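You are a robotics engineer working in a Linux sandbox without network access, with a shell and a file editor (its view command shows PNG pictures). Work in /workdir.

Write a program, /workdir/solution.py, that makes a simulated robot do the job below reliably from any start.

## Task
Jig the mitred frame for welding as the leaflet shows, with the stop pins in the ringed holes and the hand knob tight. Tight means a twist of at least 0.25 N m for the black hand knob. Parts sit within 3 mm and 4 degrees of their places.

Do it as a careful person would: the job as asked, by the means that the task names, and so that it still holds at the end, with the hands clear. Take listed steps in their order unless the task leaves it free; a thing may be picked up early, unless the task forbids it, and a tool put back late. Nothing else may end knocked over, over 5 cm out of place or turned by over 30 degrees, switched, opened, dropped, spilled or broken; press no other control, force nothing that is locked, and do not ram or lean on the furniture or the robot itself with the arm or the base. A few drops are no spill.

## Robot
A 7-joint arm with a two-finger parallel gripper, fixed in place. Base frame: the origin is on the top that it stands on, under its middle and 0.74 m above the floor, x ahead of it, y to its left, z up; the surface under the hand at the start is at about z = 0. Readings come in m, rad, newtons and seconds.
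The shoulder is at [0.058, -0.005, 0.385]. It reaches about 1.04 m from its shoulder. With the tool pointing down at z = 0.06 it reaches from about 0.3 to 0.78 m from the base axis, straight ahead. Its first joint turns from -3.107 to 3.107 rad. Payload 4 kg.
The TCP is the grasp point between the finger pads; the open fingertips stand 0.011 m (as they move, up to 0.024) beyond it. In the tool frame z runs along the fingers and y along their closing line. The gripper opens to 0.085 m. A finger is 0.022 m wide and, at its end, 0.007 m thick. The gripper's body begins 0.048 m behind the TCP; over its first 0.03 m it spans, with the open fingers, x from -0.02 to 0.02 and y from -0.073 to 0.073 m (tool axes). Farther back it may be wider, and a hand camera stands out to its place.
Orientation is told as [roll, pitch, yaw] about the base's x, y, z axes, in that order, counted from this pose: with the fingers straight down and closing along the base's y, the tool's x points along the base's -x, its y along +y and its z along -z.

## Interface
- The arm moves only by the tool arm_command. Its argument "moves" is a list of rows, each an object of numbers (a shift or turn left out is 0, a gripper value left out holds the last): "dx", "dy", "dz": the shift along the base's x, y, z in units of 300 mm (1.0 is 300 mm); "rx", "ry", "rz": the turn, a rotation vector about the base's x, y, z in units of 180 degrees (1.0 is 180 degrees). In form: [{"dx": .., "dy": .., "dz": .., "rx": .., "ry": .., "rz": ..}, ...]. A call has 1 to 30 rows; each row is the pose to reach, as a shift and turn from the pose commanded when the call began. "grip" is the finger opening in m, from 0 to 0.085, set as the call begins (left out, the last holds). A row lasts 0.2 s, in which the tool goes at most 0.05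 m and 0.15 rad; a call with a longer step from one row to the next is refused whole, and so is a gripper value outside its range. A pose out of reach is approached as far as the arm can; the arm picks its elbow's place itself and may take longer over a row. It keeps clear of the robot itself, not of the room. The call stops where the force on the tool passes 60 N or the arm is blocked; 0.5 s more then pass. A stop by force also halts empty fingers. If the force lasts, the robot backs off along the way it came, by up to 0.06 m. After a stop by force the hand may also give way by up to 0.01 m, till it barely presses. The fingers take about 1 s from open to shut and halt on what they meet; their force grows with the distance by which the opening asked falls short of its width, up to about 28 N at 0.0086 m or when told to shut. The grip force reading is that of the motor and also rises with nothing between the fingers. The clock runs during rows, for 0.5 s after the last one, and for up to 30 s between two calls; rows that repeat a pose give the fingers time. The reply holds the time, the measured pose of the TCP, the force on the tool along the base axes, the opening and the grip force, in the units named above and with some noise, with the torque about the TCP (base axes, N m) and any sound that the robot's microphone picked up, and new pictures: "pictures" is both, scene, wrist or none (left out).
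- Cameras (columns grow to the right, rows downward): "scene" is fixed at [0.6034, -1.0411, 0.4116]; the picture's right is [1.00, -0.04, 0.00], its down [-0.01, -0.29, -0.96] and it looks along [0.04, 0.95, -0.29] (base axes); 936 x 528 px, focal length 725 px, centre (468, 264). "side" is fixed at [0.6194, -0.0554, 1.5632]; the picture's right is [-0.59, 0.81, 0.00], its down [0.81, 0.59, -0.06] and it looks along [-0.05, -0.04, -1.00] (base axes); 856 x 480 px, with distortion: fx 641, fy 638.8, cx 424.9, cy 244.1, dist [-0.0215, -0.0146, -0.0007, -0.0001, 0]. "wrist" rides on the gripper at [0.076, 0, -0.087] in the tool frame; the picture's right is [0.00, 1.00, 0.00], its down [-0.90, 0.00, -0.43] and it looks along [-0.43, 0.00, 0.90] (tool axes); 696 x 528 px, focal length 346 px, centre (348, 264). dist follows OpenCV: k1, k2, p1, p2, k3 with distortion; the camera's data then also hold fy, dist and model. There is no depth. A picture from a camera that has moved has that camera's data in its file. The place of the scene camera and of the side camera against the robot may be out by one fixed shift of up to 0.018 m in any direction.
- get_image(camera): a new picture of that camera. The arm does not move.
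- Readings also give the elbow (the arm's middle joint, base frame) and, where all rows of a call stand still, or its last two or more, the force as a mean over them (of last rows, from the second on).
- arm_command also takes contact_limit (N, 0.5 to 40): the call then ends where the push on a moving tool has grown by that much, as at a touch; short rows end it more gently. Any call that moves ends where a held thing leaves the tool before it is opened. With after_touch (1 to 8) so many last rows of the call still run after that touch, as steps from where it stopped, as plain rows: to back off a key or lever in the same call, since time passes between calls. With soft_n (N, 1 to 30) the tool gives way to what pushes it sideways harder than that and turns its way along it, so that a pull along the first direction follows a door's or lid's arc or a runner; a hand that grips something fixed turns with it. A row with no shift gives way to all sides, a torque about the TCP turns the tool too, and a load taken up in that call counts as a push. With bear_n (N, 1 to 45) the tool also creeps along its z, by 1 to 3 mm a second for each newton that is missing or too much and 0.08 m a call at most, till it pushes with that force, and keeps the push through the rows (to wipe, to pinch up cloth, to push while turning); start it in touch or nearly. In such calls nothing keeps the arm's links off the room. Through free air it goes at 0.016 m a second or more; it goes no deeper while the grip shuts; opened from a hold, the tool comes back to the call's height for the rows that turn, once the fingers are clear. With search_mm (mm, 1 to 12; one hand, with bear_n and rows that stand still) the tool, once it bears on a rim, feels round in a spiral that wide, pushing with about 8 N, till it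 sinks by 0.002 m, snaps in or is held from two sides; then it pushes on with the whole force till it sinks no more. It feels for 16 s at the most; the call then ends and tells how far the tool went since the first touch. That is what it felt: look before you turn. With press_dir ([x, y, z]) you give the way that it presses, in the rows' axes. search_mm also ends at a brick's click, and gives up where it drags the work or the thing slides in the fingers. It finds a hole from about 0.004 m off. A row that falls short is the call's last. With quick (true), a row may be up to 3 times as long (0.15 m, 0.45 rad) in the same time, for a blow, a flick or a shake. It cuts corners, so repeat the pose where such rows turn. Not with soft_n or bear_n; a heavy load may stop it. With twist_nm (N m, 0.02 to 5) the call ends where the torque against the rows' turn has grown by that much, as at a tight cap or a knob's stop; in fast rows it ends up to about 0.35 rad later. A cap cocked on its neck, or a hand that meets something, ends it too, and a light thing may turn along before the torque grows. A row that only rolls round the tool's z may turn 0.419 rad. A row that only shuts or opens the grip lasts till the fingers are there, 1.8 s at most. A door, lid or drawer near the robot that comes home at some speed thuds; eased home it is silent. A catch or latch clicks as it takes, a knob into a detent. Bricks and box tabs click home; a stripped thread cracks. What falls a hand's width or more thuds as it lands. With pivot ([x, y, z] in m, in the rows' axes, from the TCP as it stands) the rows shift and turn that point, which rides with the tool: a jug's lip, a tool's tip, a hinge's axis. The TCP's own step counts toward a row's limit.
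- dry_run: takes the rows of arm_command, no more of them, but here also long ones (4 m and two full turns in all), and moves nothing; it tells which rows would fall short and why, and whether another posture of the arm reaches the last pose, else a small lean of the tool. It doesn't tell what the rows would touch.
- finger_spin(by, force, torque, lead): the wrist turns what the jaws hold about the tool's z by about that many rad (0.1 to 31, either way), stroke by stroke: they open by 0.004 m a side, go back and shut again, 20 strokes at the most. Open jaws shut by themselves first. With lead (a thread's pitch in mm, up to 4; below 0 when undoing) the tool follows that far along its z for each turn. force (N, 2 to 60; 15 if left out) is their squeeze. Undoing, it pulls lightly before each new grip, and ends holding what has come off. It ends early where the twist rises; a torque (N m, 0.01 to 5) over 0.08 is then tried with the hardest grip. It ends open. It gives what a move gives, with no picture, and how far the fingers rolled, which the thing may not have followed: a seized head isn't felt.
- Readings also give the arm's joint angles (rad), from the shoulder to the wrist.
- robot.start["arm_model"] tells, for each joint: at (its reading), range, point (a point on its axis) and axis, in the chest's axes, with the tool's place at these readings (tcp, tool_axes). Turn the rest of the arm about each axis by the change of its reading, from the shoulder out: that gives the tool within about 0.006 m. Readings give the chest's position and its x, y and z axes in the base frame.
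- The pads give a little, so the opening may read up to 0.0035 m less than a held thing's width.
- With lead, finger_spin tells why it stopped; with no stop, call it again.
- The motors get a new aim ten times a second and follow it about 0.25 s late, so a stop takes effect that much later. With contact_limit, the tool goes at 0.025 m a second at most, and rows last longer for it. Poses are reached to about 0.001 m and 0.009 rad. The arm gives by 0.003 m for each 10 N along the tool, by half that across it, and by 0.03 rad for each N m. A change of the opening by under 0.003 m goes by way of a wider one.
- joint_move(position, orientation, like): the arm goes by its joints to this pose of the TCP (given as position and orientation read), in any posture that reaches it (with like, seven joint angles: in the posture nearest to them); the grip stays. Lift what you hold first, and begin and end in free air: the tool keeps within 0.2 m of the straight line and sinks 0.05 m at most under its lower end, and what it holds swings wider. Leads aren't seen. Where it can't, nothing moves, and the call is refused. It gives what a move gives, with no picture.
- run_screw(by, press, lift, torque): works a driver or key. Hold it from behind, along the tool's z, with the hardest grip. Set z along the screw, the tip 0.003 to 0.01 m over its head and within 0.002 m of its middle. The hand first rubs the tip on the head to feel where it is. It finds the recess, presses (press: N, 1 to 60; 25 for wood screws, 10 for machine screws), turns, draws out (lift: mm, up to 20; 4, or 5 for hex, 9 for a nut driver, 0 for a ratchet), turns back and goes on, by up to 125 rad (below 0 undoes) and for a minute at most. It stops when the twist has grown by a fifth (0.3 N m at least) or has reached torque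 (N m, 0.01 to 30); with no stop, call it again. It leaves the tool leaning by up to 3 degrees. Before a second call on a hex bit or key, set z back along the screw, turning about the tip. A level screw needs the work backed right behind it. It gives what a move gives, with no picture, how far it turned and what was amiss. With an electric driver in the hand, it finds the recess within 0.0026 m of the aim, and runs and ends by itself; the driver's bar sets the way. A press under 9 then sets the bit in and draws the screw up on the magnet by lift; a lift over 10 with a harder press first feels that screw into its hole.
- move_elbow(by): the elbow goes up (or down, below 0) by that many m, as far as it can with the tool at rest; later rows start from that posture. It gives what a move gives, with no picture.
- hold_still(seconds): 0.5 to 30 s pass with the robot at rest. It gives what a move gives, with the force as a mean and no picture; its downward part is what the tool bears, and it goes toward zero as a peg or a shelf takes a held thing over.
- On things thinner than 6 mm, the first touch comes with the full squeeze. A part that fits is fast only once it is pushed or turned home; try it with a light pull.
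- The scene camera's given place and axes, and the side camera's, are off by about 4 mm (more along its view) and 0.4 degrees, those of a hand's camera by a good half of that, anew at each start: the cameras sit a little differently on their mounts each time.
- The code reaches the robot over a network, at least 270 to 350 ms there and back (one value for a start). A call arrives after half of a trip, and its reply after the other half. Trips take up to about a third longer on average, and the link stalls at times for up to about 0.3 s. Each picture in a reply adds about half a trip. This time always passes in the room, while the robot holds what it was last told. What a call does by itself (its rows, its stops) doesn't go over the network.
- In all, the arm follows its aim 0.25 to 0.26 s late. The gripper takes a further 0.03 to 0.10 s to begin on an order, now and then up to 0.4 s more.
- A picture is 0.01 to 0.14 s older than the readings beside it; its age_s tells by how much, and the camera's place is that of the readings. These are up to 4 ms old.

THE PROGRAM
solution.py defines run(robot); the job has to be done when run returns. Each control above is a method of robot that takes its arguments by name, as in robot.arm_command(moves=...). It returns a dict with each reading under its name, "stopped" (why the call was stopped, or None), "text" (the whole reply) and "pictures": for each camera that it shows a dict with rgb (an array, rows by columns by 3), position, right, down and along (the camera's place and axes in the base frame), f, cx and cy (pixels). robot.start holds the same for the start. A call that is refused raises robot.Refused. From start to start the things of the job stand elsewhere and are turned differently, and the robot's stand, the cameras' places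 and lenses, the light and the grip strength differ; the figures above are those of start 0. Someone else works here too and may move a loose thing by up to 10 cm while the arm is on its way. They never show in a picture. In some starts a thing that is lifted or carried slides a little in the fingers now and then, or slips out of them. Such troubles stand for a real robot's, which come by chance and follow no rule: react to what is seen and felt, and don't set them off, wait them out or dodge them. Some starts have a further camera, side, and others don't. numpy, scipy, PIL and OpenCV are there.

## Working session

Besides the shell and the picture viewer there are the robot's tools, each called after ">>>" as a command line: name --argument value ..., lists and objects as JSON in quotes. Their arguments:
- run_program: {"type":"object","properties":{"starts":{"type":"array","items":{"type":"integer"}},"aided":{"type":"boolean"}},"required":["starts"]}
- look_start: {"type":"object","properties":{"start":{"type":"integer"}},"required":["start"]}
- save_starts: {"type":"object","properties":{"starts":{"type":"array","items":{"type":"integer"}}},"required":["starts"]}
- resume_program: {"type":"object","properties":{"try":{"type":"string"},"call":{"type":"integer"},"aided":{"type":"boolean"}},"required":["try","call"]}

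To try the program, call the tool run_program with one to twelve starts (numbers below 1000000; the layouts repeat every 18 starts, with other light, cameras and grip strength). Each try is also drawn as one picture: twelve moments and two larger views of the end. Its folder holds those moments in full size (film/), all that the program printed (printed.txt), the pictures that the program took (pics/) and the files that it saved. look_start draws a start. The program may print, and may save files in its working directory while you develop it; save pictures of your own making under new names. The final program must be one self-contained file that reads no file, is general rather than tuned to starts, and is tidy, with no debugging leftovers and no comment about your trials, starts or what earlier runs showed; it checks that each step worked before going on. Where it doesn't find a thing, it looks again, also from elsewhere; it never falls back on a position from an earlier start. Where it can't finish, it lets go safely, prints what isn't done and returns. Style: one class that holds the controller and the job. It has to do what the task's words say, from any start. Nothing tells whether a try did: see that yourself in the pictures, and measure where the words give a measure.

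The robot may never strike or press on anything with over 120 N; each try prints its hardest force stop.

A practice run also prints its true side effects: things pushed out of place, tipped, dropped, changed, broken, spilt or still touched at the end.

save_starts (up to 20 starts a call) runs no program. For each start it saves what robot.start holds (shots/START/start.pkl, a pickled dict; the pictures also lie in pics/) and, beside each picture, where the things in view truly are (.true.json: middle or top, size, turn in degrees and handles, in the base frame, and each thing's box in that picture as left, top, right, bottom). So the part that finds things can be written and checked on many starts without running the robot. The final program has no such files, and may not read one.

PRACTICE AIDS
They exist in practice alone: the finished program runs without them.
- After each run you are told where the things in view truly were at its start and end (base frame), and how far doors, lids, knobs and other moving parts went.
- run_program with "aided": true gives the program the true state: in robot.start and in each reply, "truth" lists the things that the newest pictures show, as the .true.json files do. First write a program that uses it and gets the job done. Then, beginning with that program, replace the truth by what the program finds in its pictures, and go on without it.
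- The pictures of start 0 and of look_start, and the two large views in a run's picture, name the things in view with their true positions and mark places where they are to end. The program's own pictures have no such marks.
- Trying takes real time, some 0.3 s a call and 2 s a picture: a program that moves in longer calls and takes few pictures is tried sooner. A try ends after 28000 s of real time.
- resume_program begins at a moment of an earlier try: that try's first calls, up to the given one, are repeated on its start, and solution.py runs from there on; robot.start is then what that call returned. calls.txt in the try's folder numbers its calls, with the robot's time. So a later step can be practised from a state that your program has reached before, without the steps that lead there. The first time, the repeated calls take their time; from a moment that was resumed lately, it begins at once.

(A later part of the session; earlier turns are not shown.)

```bash
cd /workdir; head -c 1800 runs/011_start19/dev.txt; echo ======; head -60 runs/011_start22/dev.txt | cut -c1-250; tail -1 runs/011_start2[128]/dev.txt; sed -n 1,45p runs/011_start22/calls.txt | cut -c1-150
```

```text
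      c24 arm_command {} ['row 20 (row 20: joint 6 at its end (1 is at the shoulder); short by 0.007 m and 0.035 ra F [-0.6, -0.3, 0.9] w 0.0
   TROUBLE the arm fell short c24
Traceback (most recent call last):
  File "solution.py", line 1327, in run
    try: _run(_Robot(robot))
         ~~~~^^^^^^^^^^^^^^^
  File "solution.py", line 1269, in run
    FrameJigger(robot).do_job()
    ~~~~~~~~~~~~~~~~~~~~~~~~~^^
  File "solution.py", line 1262, in do_job
    self.survey()
    ~~~~~~~~~~~^^
  File "solution.py", line 1301, in g
    r = f(J, *a, **k)
  File "solution.py", line 926, in survey
    views.append(self.look_at(rings, 0.29, rolls=[roll]))
                 ~~~~~~~~~~~~^^^^^^^^^^^^^^^^^^^^^^^^^^^
  File "solution.py", line 893, in look_at
    self.sweep(stops)
    ~~~~~~~~~~^^^^^^^
  File "solution.py", line 833, in sweep
    self.drive(batch or [self.pose], **options)
    ~~~~~~~~~~^^^^^^^^^^^^^^^^^^^^^^^^^^^^^^^^^
  File "solution.py", line 836, in drive
    stopped = self.follow(poses + poses[-1:], **options)
  File "solution.py", line 766, in follow
    return self.call('arm_command', moves=self.rows(poses), **options)
           ~~~~~~~~~^^^^^^^^^^^^^^^^^^^^^^^^^^^^^^^^^^^^^^^^^^^^^^^^^^
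  File "solution.py", line 754, in call
    raise Trouble('the arm fell short')
<run_path>.Trouble: the arm fell short

real 81 cpu 2 calls 24 views 10
======
      dry: row 8, 9 (row 8: joint 6, 7 at its end (1 is at the shoulder); short by 0.004 m and 0.157 rad; another posture of the arm reaches the last pose)
      dry: row 9, 10, 11 (row 9: joint 6, 7 at its end (1 is at the shoulder); short by 0.008 m and 0.471 rad; another posture of the arm reaches the last pose)
      dry: row 8, 9 (row 8: joint 6, 7 at its end (1 is at the shoulder); short by 0.006 m and 0.297 rad; another posture of the arm reaches the last pose)
      dry: row 8, 9, 10 (row 8: joint 6, 7 at its end (1 is at the shoulder); short by 0.01 m and 0.541 rad; another posture of the arm reaches the last pose)
      dry: row 8, 9, 10 (row 8: joint 6, 7 at its end (1 is at the shoulder); short by 0.007 m and 0.454 rad; another posture of the arm reaches the last pose)
      dry: row 8, 9 (row 8: joint 6, 7 at its end (1 is at the shoulder); short by 0.003 m and 0.192 rad; another posture of the arm reaches the last pose)
[  85.5 c42 v14] survey 12 plate (325.3,280.1,41.9) -89.99 mount [ 0.7  1.9 -1.6 -5.4 -1.9  0.7] ['stand', 'plate', 'leaflet', 'wall', 'rack', 'cradle'] [('knob', 0.54)] lacks []
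[  85.5 c43 v14]  plan bridge lean0 roll17 grip(-12.0,0.0,20.0) open48 slide0 goal(-279.9,-235.2,-37.0) err(0.4,-0.4,-0.1) tilt 0/0 dyaw -0.0
[  85.5 c44 v14]  plan knob lean0 roll-7 grip(0.0,0.0,21.0) open59 slide0 goal(-129.9,-205.2,-28.0) err(-0.2,-0.9,-0.1) tilt 0/0
      c45 move_elbow {'by': 0.2} ['row 1'] F [-0.6, -0.2, 0.2] w 0.0
   TROUBLE the arm fell short c45
[ 110.3 c53 v16] inspect pin (280.7,485.8,29.9) moved(-0.4,0.5,-0.0) q0.85 err(0.3,0.2,-0.1) tilt 0/0 known 12
[ 110.3 c54 v16]  plan pin lean0 roll-5 grip(0.0,0.0,22.0) open43 slide0 goal(-100.0,100.0,10.0) err(0.3,0.2,-0.1) tilt 0/0
[ 117.1 c57 v17]  plan pin lean0 roll-3 grip(0.0,0.0,22.0) open43 slide0 goal(-100.0,100.0,10.0) err(0.5,0.2,-0.1) tilt 0/0
[ 134.4 c69 v17]  picked w 0.025 T [0.01, -0.02, 0.03]
[ 138.3 c71 v18]  held (-0.4,0.1,0.5) [ 0.  -1.2  0. ] err(0.2,0.3,-0.2) tilt 2/0
      c77 arm_command {'contact_limit': 7} stopped in row 2: the force on the tool changed by as much as was asked; the commanded pos F [0.1, -1.2, 0.2] w 0.025
[ 148.6 c78 v18]  let go (-100.1,99.2,9.8)
[ 154.7 c83 v19]  check pin BAD (-2.4,2.1,-0.3) 10.3deg err(2.4,2.6,-0.4) tilt 10/0
      c84 move_elbow {'by': 0.2} ['row 1'] F [-0.4, 0.2, 0.2] w 0.0371
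   TROUBLE the arm fell short c84
[ 167.5 c92 v21] inspect pin (427.4,382.6,51.6) NOT FOUND known 11
[ 222.5 c120 v33] inspect pin (229.3,468.3,29.9) moved(-0.2,0.9,-2.0) q0.92 err(1.1,0.2,-2.2) tilt 1/0 known 11
[ 222.5 c121 v33]  plan pin lean1 roll15 grip(0.0,-0.0,38.0) open43 slide0 goal(-100.0,100.0,10.0) err(1.1,0.2,-2.2) tilt 1/0
[ 227.1 c124 v34]  plan pin lean1 roll17 grip(-0.0,0.0,29.0) open43 slide0 goal(-100.0,100.0,10.0) err(0.7,0.0,-1.9) tilt 1/0
[ 239.5 c132 v34]  picked w 0.0249 T [0.03, 0.01, 0.0]
[ 244.0 c134 v35]  held (-0.3,0.1,-0.2) [ 0.   0.2 -0. ] err(0.3,-1.1,-1.0) tilt 2/5
   TROUBLE the pin slipped from the fingers c135
[ 257.8 c144 v37] inspect pin (421.7,387.9,96.6) moved(120.9,83.0,-84.4) q0.80 err(0.6,-0.1,-0.8) tilt 90/90 known 11
[ 257.8 c144 v37]  plan pin None err(0.6,-0.1,-0.8) tilt 90/90
[ 267.2 c150 v39] inspect pin (474.7,442.6,29.9) moved(-0.1,-0.5,-0.0) q0.97 err(0.6,0.1,-0.1) tilt 0/0 known 11
[ 267.2 c151 v39]  plan pin lean0 roll-16 grip(0.0,0.0,22.0) open43 slide0 goal(-100.0,100.0,10.0) err(0.6,0.1,-0.1) tilt 0/0
[ 272.1 c154 v40]  plan pin lean0 roll-14 grip(-0.0,-0.0,22.0) open43 slide0 goal(-100.0,100.0,10.0) err(0.5,0.1,-0.1) tilt 0/0
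[ 284.3 c162 v40]  picked w 0.0244 T [-0.01, 0.0, 0.01]
[ 287.4 c164 v41]  held (-2.8,-0.0,-1.0) [-0.   1.2  0. ] err(-2.3,-2.7,0.2) tilt 2/23
      c170 arm_command {'contact_limit': 6} stopped in row 2: the force on the tool changed by as much as was asked; the commanded pos F [0.6, 0.1, -0.7] w 0.0244
[ 314.6 c173 v42]  held (-2.8,-0.0,-1.0) [-0.   1.2 -0. ] err(-8.7,-8.7,-9.3) tilt 2/14
      c179 arm_command {'contact_limit': 6} stopped in row 2: the force on the tool changed by as much as was asked; the commanded pos F [0.5, 1.1, -1.0] w 0.0244
      c180 arm_command {'bear_n': 10, 'search_mm': 4, 'press_dir': [0, 0, -1]} stopped in row 4: it sank and bears again, or is held from two sides; the commanded pose i F [-1.1, 0.4, 0.7] w 0.0244
[ 340.4 c182 v43]  held (0.0,0.0,0.0) [ 0.  0. -0.] err(-10.7,-9.9,-8.3) tilt 3/2
      c188 arm_command {'contact_limit': 6} stopped in row 2: the force on the tool changed by as much as was asked; the commanded pos F [-0.1, 0.5, -1.9] w 0.0244
   TROUBLE the pin would not go down c190
[ 369.5 c193 v44]  held (8.0,0.1,-2.0) [-0.   6.4  0. ] err(-1.5,-6.2,-6.9) tilt 7/2
[ 379.3 c200 v44]  let go (-220.0,-175.9,-17.9)
[ 390.7 c208 v46] inspect pin (149.3,500.0,24.0) moved(1.8,4.5,5.9) q0.90 err(0.1,-0.4,-0.1) tilt 2/0 known 11
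[ 390.7 c209 v46]  plan pin lean2 roll-6 grip(0.0,-0.0,22.0) open43 slide0 goal(-100.0,100.0,10.0) err(0.1,-0.4,-0.1) tilt 2/0
[ 395.6 c212 v47]  plan pin lean2 roll7 grip(0.0,-0.0,22.0) open43 slide0 goal(-100.0,100.0,10.0) err(0.3,-0.1,-0.1) tilt 2/0
[ 413.4 c224 v47]  picked w 0.0248 T [-0.01, 0.02, -0.03]
[ 418.5 c226 v48]  held (-0.1,0.1,0.3) [ 0.  -1.3  0. ] err(-0.5,-0.4,0.2) tilt 3/3
   TROUBLE the pin slipped from the fingers c228
[ 434.5 c237 v50] inspect pin (423.2,387.6,98.4) moved(53.1,6.1,-86.2) q0.88 err(0.3,0.7,-0.8) tilt 90/90 known 11
[ 434.5 c237 v50]  plan pin None err(0.3,0.7,-0.8) tilt 90/90
[ 444.3 c243 v52] inspect pin (491.2,234.0,29.9) moved(-0.4,-0.3,0.0) q0.91 err(-0.2,-0.3,-0.1) tilt 0/0 known 11
[ 444.3 c244 v52]  plan pin lean0 roll-3 grip(0.0,0.0,22.0) open43 slide0 goal(-100.0,100.0,10.0) err(-0.2,-0.3,-0.1) tilt 0/0
[ 448.5 c247 v53]  plan pin lean0 roll-3 grip(0.0,-0.0,22.0) open43 slide0 goal(-100.0,100.0,10.0) err(-0.2,-0.2,-0.1) tilt 0/0
[ 462.1 c256 v53]  picked w 0.0249 T [0.03, -0.02, 0.02]
[ 466.0 c258 v54]  held (-0.5,-0.1,0.8) [ 0.  -2.6 -0. ] err(0.1,0.4,-0.7) tilt 3/5
   TROUBLE the pin slipped from the fingers c260
[ 482.1 c269 v56] inspect pin (429.2,379.8,99.1) moved(-63.5,-29.6,-67.4) q0.45 err(0.7,-2.9,-23.3) tilt 1/90 known 12
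[ 482.1 c270 v56]  plan pin lean35 roll-85 grip(12.0,0.0,38.2) open43 slide0 goal(150.0,0.0,10.0) err(0.7,-2.9,-23.3) tilt 1/90
1 1.7 s arm_command
2 10.2 s joint_move
3 11.4 s arm_command
4 12.5 s arm_command
5 15.1 s arm_command
6 16.1 s arm_command
7 18.6 s arm_command
8 19.6 s arm_command
9 22.2 s arm_command
10 23.2 s arm_command
11 25.8 s arm_command
12 26.8 s arm_command
13 29.6 s arm_command
14 30.6 s arm_command
15 33.8 s arm_command
16 34.9 s arm_command
17 38.1 s arm_command
18 39.1 s arm_command
19 42.2 s arm_command
20 43.3 s arm_command
21 46.5 s arm_command
22 47.5 s arm_command
23 49.6 s dry_run
24 49.9 s dry_run
25 50.3 s dry_run
26 50.6 s dry_run
27 51.0 s dry_run
28 51.3 s dry_run
29 51.7 s dry_run
30 57.5 s arm_command
31 63.5 s arm_command
32 65.5 s arm_command
33 66.5 s arm_command
34 67.1 s dry_run
35 71.7 s arm_command
36 72.7 s arm_command
37 73.2 s dry_run
38 78.2 s arm_command
39 79.2 s arm_command
40 79.8 s dry_run
41 84.4 s arm_command
42 85.5 s arm_command
43 95.3 s dry_run
44 95.8 s dry_run
45 97.3 s move_elbowtail: option used in invalid context -- 1
```

```bash
cd /workdir; ls; wc -l src/*; cat src/a_geometry*
```

```text
__pycache__
build.py
devlib.py
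dv.py
exp1.py
hooks.py
mont.py
montage.py
pics
runs
shots
solution.py
src
start0
tmp
truth.py
  348 src/a_geometry.py
  216 src/b_vision.py
   31 src/c_class.py
  144 src/d_see.py
  121 src/e_move.py
  110 src/f_look.py
  299 src/g_job.py
 1269 total
"""Jig a mitred frame for welding: six stop pins, four tubes, the clamp bridge and the hand knob.

Everything is found with the wrist camera by fitting the outlines of the known parts. Poses are
4 x 4 matrices in the base frame, lengths are in metres. A solid is (pose, half sizes, corner radius).
"""
from functools import lru_cache
from itertools import islice, product
from types import SimpleNamespace

import cv2
import numpy as np
from scipy.ndimage import binary_fill_holes, map_coordinates
from scipy.spatial.transform import Rotation

X, Y, Z = np.eye(3)


# ---------------------------------------------------------------- geometry

def frame(axes=np.eye(3), origin=(0, 0, 0)):
    pose = np.eye(4)
    pose[:3, :3], pose[:3, 3] = axes, origin
    return pose


def shift(x=0.0, y=0.0, z=0.0):
    return frame(origin=(x, y, z))


def turn(vector):
    return frame(cv2.Rodrigues(np.asarray(vector, float))[0])


def inverse(pose):
    return frame(pose[:3, :3].T, -pose[:3, :3].T @ pose[:3, 3])


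def apply(pose, points):
    return points @ pose[:3, :3].T + pose[:3, 3]


def unit(vector):
    return vector / (np.linalg.norm(vector, axis=-1, keepdims=True) + 1e-12)


def difference(start, end):
    """The shift and the rotation vector, in base axes, that take one pose to the other."""
    return np.r_[end[:3, 3] - start[:3, 3], Rotation.from_matrix(end[:3, :3] @ start[:3, :3].T).as_rotvec()]


def moved(pose, step):
    """The pose after a shift and a turn about its own origin, both in base axes."""
    return frame(turn(step[3:])[:3, :3] @ pose[:3, :3], pose[:3, 3] + step[:3])


def tilt_between(a, b):
    """The shortest rotation vector that takes direction a to direction b."""
    axis = np.cross(a, b)
    return unit(axis) * np.arctan2(np.linalg.norm(axis), a @ b)


def heading(vector):
    return np.arctan2(vector[1], vector[0])


def box(low, high, round_=False):
    half = np.abs(np.subtract(high, low)) / 2
    return shift(*np.add(low, high) / 2), half, half[0] if round_ else 0.0


def post(radius, low, high, x=0.0, y=0.0):
    return box((x - radius, y - radius, low), (x + radius, y + radius, high), True)


def placed(pose, solids):
    return [(pose @ own, half, radius) for own, half, radius in solids]


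def skin(solids, spacing):
    """Points all over the surfaces of the solids."""
    points = []
    for pose, half, radius in solids:
        ticks = [np.linspace(-h, h, int(np.ceil(2 * h / spacing)) + 1) for h in half]
        grid = np.stack(np.meshgrid(*ticks), -1).reshape(-1, 3)
        grid = grid[np.isclose(np.abs(grid), half).any(1)]
        if radius:
            grid[:, :2] *= radius / np.maximum(np.hypot(grid[:, :1], grid[:, 1:2]), radius)
        points.append(apply(pose, grid))
    return np.vstack(points)


def distance(points, solids):
    """The signed distance from each point to the nearest of the solids."""
    nearest = np.full(points.shape[:-1], np.inf)
    for pose, half, radius in solids:
        x, y, z = np.moveaxis(np.abs((points - pose[:3, 3]) @ pose[:3, :3]) - half + (radius, radius, 0), -1, 0)
        side = np.hypot(np.maximum(x, 0), np.maximum(y, 0)) + np.minimum(np.maximum(x, y), 0) - radius
        gap = np.hypot(np.maximum(side, 0), np.maximum(z, 0)) + np.minimum(np.maximum(side, z), 0)
        nearest = np.minimum(nearest, gap)
    return nearest


def clearance(points, solids, floor, enough=0.03):
    """The least room, counted up to enough, that points keep beyond their own margins from the solids and the floor."""
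    points, margins = points[:, :3], points[:, 3]
    least = min(enough, np.min(points[:, 2] - floor - margins))
    low, high = points.min(0), points.max(0)
    for solid in solids:
        centre, extent = solid[0][:3, 3], np.abs(solid[0][:3, :3]) @ solid[1] + max(least, 0) + margins.max()
        if (centre + extent > low).all() and (centre - extent < high).all():
            near = np.flatnonzero(points[:, 2] < centre[2] + extent[2])
            near = near[(np.abs(points[near, :2] - centre[:2]) < extent[:2]).all(1)]
            least = np.min(distance(points[near], [solid]) - margins[near], initial=least)
    return least


def blocked(eye, points, solids):
    """Which points are hidden from the eye by one of the solids."""
    hidden = np.zeros(len(points), bool)
    for pose, half, _ in solids:
        start = apply(inverse(pose), eye)
        ray = apply(inverse(pose), points) - start + 1e-12
        a, b = (-half - start) / ray, (half - start) / ray
        enter, leave = np.minimum(a, b).max(1), np.maximum(a, b).min(1)
        hidden |= (enter < leave) & (enter < 0.995) & (leave > 0)
    return hidden


def lathe(*profile):
    """The corner points of a convex body of revolution, from (radius, height) pairs."""
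    angles = np.linspace(0, 2 * np.pi, 32, endpoint=False)
    return np.array([(r * np.cos(a), r * np.sin(a), z) for r, z in profile for a in angles])


def face(x, y, z):
    """The corners of a level rectangle at height z."""
    return np.array(list(product((-x, x), (-y, y), [z])))


def mitred(length):
    """The top face of a tube, whose long side faces +y. Its other faces mirror the table and show poorly."""
    return np.array([(end * (length / 2 - 0.0125 + y), y, 0.0123) for y in (-0.0113, 0.0113) for end in (-1, 1)])


# ---------------------------------------------------------------- the robot and the parts

SHOULDER = np.array([0.06, 0.0, 0.385])
WRIST_TO_TCP = 0.3095
DOWN = np.diag([-1.0, 1.0, -1.0, 1.0])
OUTWARD = DOWN @ turn(Z * np.pi)
STAND = [box((-0.095, -0.127, 0.065), (0.118, 0.218, 0.101)), post(0.12, 0.0, 0.065),
         post(0.05, 0.1, 0.44, x=0.06), post(0.045, 0.1, 0.115, -0.055, 0.173), post(0.027, 0.1, 1.0, -0.055, 0.173)]


def fingertip(opening):
    """How far the fingertips stand beyond the TCP."""
    return float(np.interp(opening, (0.025, 0.05, 0.07, 0.085), (0.024, 0.0212, 0.0165, 0.011)))


def finger_solids(opening):
    """The pads and the links that carry them, in the tool frame."""
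    tip, face = fingertip(opening), opening / 2
    inner, outer = np.array([face + 0.0073, tip - 0.0435]), np.array([face + 0.0253, tip - 0.051])
    knee = np.array([0.0553, -0.0636]) + np.array([0.0087, -0.0239]) * opening / 0.085
    solids = [box((-0.011, face, tip - 0.005), (0.011, face + 0.007, tip)),
              box((-0.011, face, tip - 0.038), (0.011, face + 0.0135, tip - 0.005))]
    for start, end, wide in ((inner, outer, 0.0135), (inner, (0.0127, -0.077), 0.0195),
                             (outer, knee, 0.0135), (knee, (0.0306, -0.0836), 0.0135)):
        link = shift(0, *start) @ turn(X * heading(end - start))
        solids += placed(link, [box((-wide, -0.006, -0.007), (wide, np.hypot(*(end - start)) + 0.006, 0.007))])
    return solids + placed(turn(Z * np.pi), solids) + [box((-0.02, -0.037, -0.078), (0.02, 0.037, -0.048))]


HAND_BODY = [box((-0.038, -0.045, -0.1), (0.038, 0.045, -0.078)), post(0.046, -0.33, -0.1),
             box((-0.056, -0.019, -0.119), (-0.033, 0.019, -0.079)), box((0.035, -0.022, -0.118), (0.1, 0.022, -0.08)),
             box((0.035, -0.046, -0.162), (0.077, 0.046, -0.14))]



@lru_cache(maxsize=32)
def hand_skin(opening):
    """Points on the hand in the tool frame, each with the room that it should keep as a fourth value."""
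    points = np.r_[skin(finger_solids(opening)[:2], 0.005), skin(finger_solids(opening)[6:8], 0.005),
                   skin(finger_solids(opening), 0.012), skin(HAND_BODY, 0.018)]
    return np.c_[points, np.clip(-0.1 * points[:, 2], 0, 0.009)]


def polar(tools):
    """Tool poses as the arm feels them: the wrist's azimuth and radius about the shoulder, the TCP's
    height, the sines of the tool's lean outward and sideways, and its roll from camera outward."""
    along, facing = tools[..., :3, 2], tools[..., :3, 0]
    wrist = tools[..., :3, 3] - WRIST_TO_TCP * along - SHOULDER
    facing = facing + (along - Z) * facing[..., 2:] / (1.000001 - along[..., 2:])
    wrist, lean, facing = (v[..., 0] + 1j * v[..., 1] for v in (wrist, along, facing))
    lean = np.where(along[..., 2] < 0, lean * np.abs(wrist) / wrist, 1)
    return np.stack([np.angle(wrist), np.abs(wrist), tools[..., 2, 3], lean.real, lean.imag, np.angle(facing / wrist)], -1)


def from_polar(azimuth, radius, height, out, side, roll):
    lean = tilt_between(-Z, np.array([out, side, -np.sqrt(1 - out ** 2 - side ** 2)]))
    return (shift(*SHOULDER[:2]) @ turn(Z * azimuth) @ shift(radius + WRIST_TO_TCP * out, WRIST_TO_TCP * side, height)
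            @ turn(lean) @ turn(Z * roll) @ OUTWARD)


def strain(tools):
    """How awkward tool poses are for the arm with its elbow up; infinite where it can't take them."""
    _, radius, height, out, side, roll = np.moveaxis(polar(tools), -1, 0)
    lean = np.minimum(np.hypot(out, side), 1)
    reach = np.hypot(radius, height + WRIST_TO_TCP * np.sqrt(1 - lean ** 2) - SHOULDER[2])
    spare = np.minimum(np.minimum(0.727 - reach, reach - 0.252), radius - 0.2)
    able = (spare > 0) & (np.abs(roll) < 2.85) & (lean < 0.8)
    return np.where(able, lean + 0.015 * roll ** 4 + 0.5 * np.exp(-np.abs(spare) / 0.012), np.inf)


def effort(start, end):
    """The length of a move; a turn of 3 rad takes as long as a shift of 1 m."""
    step = difference(start, end)
    return max(np.linalg.norm(step[:3]), np.linalg.norm(step[3:]) / 3)


def leg(start, end, stride, eased=False):
    """The poses, at most a stride apart, that lead from one polar place to another."""
    rough = [from_polar(*place) for place in np.linspace(start, end, 7)]
    length = 6 * max(map(effort, rough, rough[1:]))
    shares = np.linspace(0, 1, 2 + int(length * (1.5 if eased else 1) / stride))[1:]
    return [from_polar(*(start + (end - start) * (t * t * (3 - 2 * t) if eased else t))) for t in shares]


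PLATE_TOP = 0.042
RINGED_HOLES = np.array([(-0.1, 0.1), (0.1, 0.1), (0.15, 0.0), (-0.15, 0.0), (-0.1, -0.1), (0.1, -0.1)])
LEAFLET_FACE = shift(0, -0.021, 0.1325) @ turn(X * np.radians(60))


def model(colour, hulls, solids, count=1, floors=(0.0, PLATE_TOP), doubt=0.2):
    """A kind of thing: its colour, the convex pieces of its outline, its solids and the heights it may stand at.

    doubt is how much better a tilted pose has to fit the pictures than a level one before it is believed.
    """
    core = np.linspace(hulls[0].mean(0), hulls[0], 10)[1:-1].reshape(-1, 3)
    return SimpleNamespace(colour=colour, hulls=hulls, solids=solids, skin=skin(solids, 0.006), core=core,
                           count=count, floors=floors, doubt=doubt)


MODELS = {
    'plate': model('ring', [lathe((0.0165, 0.0)) + (x, y, 0) for x, y in RINGED_HOLES],
                   [box((-0.175, -0.125, -0.0125), (0.175, 0.125, 0)), post(0.004, 0, 0.049)]
                   + [post(0.016, -PLATE_TOP, 0, x, y) for x in (-0.15, 0.15) for y in (-0.1, 0.1)]),
    'rack': model('brown', [np.r_[face(0.08, 0.0525, 0.011), face(0.08, 0.0525, -0.011)]], [box((-0.08, -0.0525, -0.011), (0.08, 0.0525, 0.011))]),
    'leaflet': model('pale', [apply(LEAFLET_FACE, face(0.21, 0.152, 0))],
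                     placed(LEAFLET_FACE, [box((-0.212, -0.155, -0.12), (0.212, 0.155, 0.002))])),
    'pin': model('brass', [lathe((0.0125, -0.01), (0.0125, 0.025), (0.0095, 0.03)),
                           lathe((0.0068, -0.03), (0.0078, -0.029), (0.0078, -0.01))],
                 [post(0.0125, -0.01, 0.03), post(0.0078, -0.03, -0.01)], 6, (0.0, 0.004, 0.022, PLATE_TOP), 0.06),
    'long': model('steel', [mitred(0.273)], [box((-0.124, -0.0125, -0.0125), (0.124, 0.0125, 0.0125)),
                                            box((-0.135, 0.004, -0.0125), (0.135, 0.0125, 0.0125))], 2),
    'short': model('steel', [mitred(0.173)], [box((-0.074, -0.0125, -0.0125), (0.074, 0.0125, 0.0125)),
                                             box((-0.085, 0.004, -0.0125), (0.085, 0.0125, 0.0125))], 2),
    'bridge': model('red', [face(0.084, 0.015, 0.005)], [box((-0.084, -0.015, -0.005), (0.084, 0.015, 0.005))],
                    floors=(0.0, 0.012, PLATE_TOP, PLATE_TOP + 0.025)),
    'knob': model('black', [lathe((0.019, 0.001), (0.0198, 0.004), (0.0198, 0.011), (0.018, 0.014))],
                  [post(0.0215, 0, 0.014), post(0.01, -0.014, 0)]),
}

CRADLE = [box((-0.058, -0.019, -0.017), (0.058, 0.019, -0.011))] + [
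    box((x - 0.009, -0.024, -0.017), (x + 0.009, 0.024, -0.005)) for x in (-0.05, 0.05)]

# The ways in which a thing rests: its footprint, two heights that it fills, and its possible poses there.
EITHER_WAY = [shift(z=0.0125), shift(z=0.0125) @ turn(Z * np.pi)]
RESTS = {
    'rack': [((0.16, 0.105), (0.02,), [shift(z=0.011)])],
    'pin': [((0.025, 0.025), (0.03, 0.05), [shift(z=0.03)]),
            ((0.055, 0.022), (0.009, 0.016), [pose @ turn(Y * np.pi / 2) for pose in EITHER_WAY])],
    'long': [((0.25, 0.025), (0.0245,), EITHER_WAY)],
    'short': [((0.15, 0.025), (0.0245,), EITHER_WAY)],
    'bridge': [((0.168, 0.03), (0.0215,), [shift(z=0.017)]), ((0.168, 0.03), (0.0095,), [shift(z=0.005)])],
    'knob': [((0.04, 0.04), (0.026,), [shift(z=0.014)])],
}
PARTS = ('pin', 'long', 'short', 'bridge', 'knob')
LEVEL = (0.02, 0.02, 1e-5, 1e-4, 1e-4, 0.2)
FREE = (0.02, 0.02, 0.004, 0.15, 0.15, 0.2)
IN_HAND = (0.002, 0.0002, 0.001, 0.002, 0.03, 0.002)


def levelled(kind, pose):
    """The pose turned to the nearest way of resting on a level top."""
    up = pose[2, :3]
    nearest = max([Z, -Z] + ([unit(up * (1, 1, 0))] if kind == 'pin' else []), key=lambda axis: axis @ up)
    return moved(pose, np.r_[0, 0, 0, tilt_between(pose[:3, :3] @ nearest, Z)])



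def grips(width, points, pitches, depths, rolls={0: 0}, bases=(np.eye(4),)):
    """Ways to hold a part: (tool pose in the part's frame, width held, the open fingers' gap to it, how poor it is).

    The choices come as {value: cost}; depth is how far the held point lies beyond the TCP.
    """
    return [(shift(*point) @ base @ turn(X * np.radians(roll)) @ turn(Y * np.radians(pitch)) @ OUTWARD @ shift(z=-depth),
             width, gap, points[point] + pitches[pitch] + depths[depth] + rolls[roll] + GAPS[gap])
            for point, base, pitch, depth, roll, gap in product(points, bases, pitches, depths, rolls, GAPS)]


def both_ways(costs):
    return {sign * value: cost for value, cost in costs.items() for sign in (1, -1)}


def along_x(costs):
    return {(x, 0, 0): cost for x, cost in both_ways(costs).items()}


def spins(count):
    return [turn(Z * angle) for angle in np.linspace(0, 2 * np.pi, count, endpoint=False)]


def handling(ways, turns, slots, slot_turns, way_in, play=0.003):
    """How a kind of part is gripped and fitted.

    turns are those that leave it looking the same. way_in lists the (outward, up) offsets from its
    slot by which it is brought in; from the last of them it goes straight down. play is how far
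    the fingers' opening may be from the width held.
    """
    tools, widths, gaps, costs = map(np.array, zip(*ways))
    return SimpleNamespace(tools=tools, widths=widths, gaps=gaps, costs=costs, turns=np.array(turns), slots=slots,
                           slot_turns=slot_turns, way_in=way_in, play=play)


GAPS = {0.009: 0, 0.006: 0.15, 0.0035: 0.6}
PITCHES = both_ways({0: 0, 7: 0.02, 14: 0.04, 21: 0.06, 28: 0.1, 35: 0.2})
ROLLS = both_ways({0: 0, 6: 0.35, 12: 0.8})
HANDLING = {
    'pin': handling(grips(0.025, {(0, 0, 0.012): 0, (0, 0, 0.021): 0.25, (0, 0, 0.002): 0.4}, {**PITCHES, **both_ways({45: 0.3, 90: 0.2})},
                          {0.01: 0, 0.017: 0.2, 0.021: 0.4})
                    + grips(0.06, {(0, 0, 0): 1.0}, {0: 0}, {0.013: 0, 0.016: 0.2}, ROLLS, [turn(X * np.pi / 2), turn(-X * np.pi / 2)]),
                    spins(24), [shift(x, y, 0.01) for x, y in RINGED_HOLES], spins(16), [(0, 0.04), (0, 0.023)]),
    'long': handling(grips(0.025, along_x({0: 0, 0.012: 0.15, 0.024: 0.4}), PITCHES, {0.0165: 0, 0.02: 0.2}, bases=spins(2)),
                     spins(1), [spin @ shift(0, 0.0747, 0.0125) for spin in spins(2)], spins(1),
                     [(-0.003, 0.054), (-0.003, 0.005), (0, 0.004)]),
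    'short': handling(grips(0.025, along_x({0.03: 0, 0.038: 0.3}), PITCHES, {0.0165: 0, 0.02: 0.2}, bases=spins(2)),
                      spins(1), [spin @ shift(0, 0.1247, 0.0125) for spin in spins(4)[1::2]], spins(1),
                      [(-0.003, 0.054), (-0.003, 0.03), (0, 0.028)]),
    'bridge': handling(grips(0.03, along_x({0: 0.1, 0.012: 0, 0.024: 0.05, 0.032: 0.3}), PITCHES, {0.0175: 0, 0.02: 0.2}, ROLLS),
                       spins(2), [spins(4)[1] @ shift(z=0.03)], spins(2), [(0, 0.04), (0, 0.027)]),
    'knob': handling(grips(0.041, {(0, 0, 0.007): 0}, PITCHES, {0.014: 0, 0.019: 0.2}, ROLLS),
                     spins(24), [spins(4)[1] @ shift(z=0.058)], spins(2), [(0, 0.022), (0, 0.008)], 0.006),
}
KNOB_HOME = 0.049
STAND_OFF = 0.055
RELEASE = 0.012
SET_DOWN = [(0, 0.03), (0, 0.006)]
```

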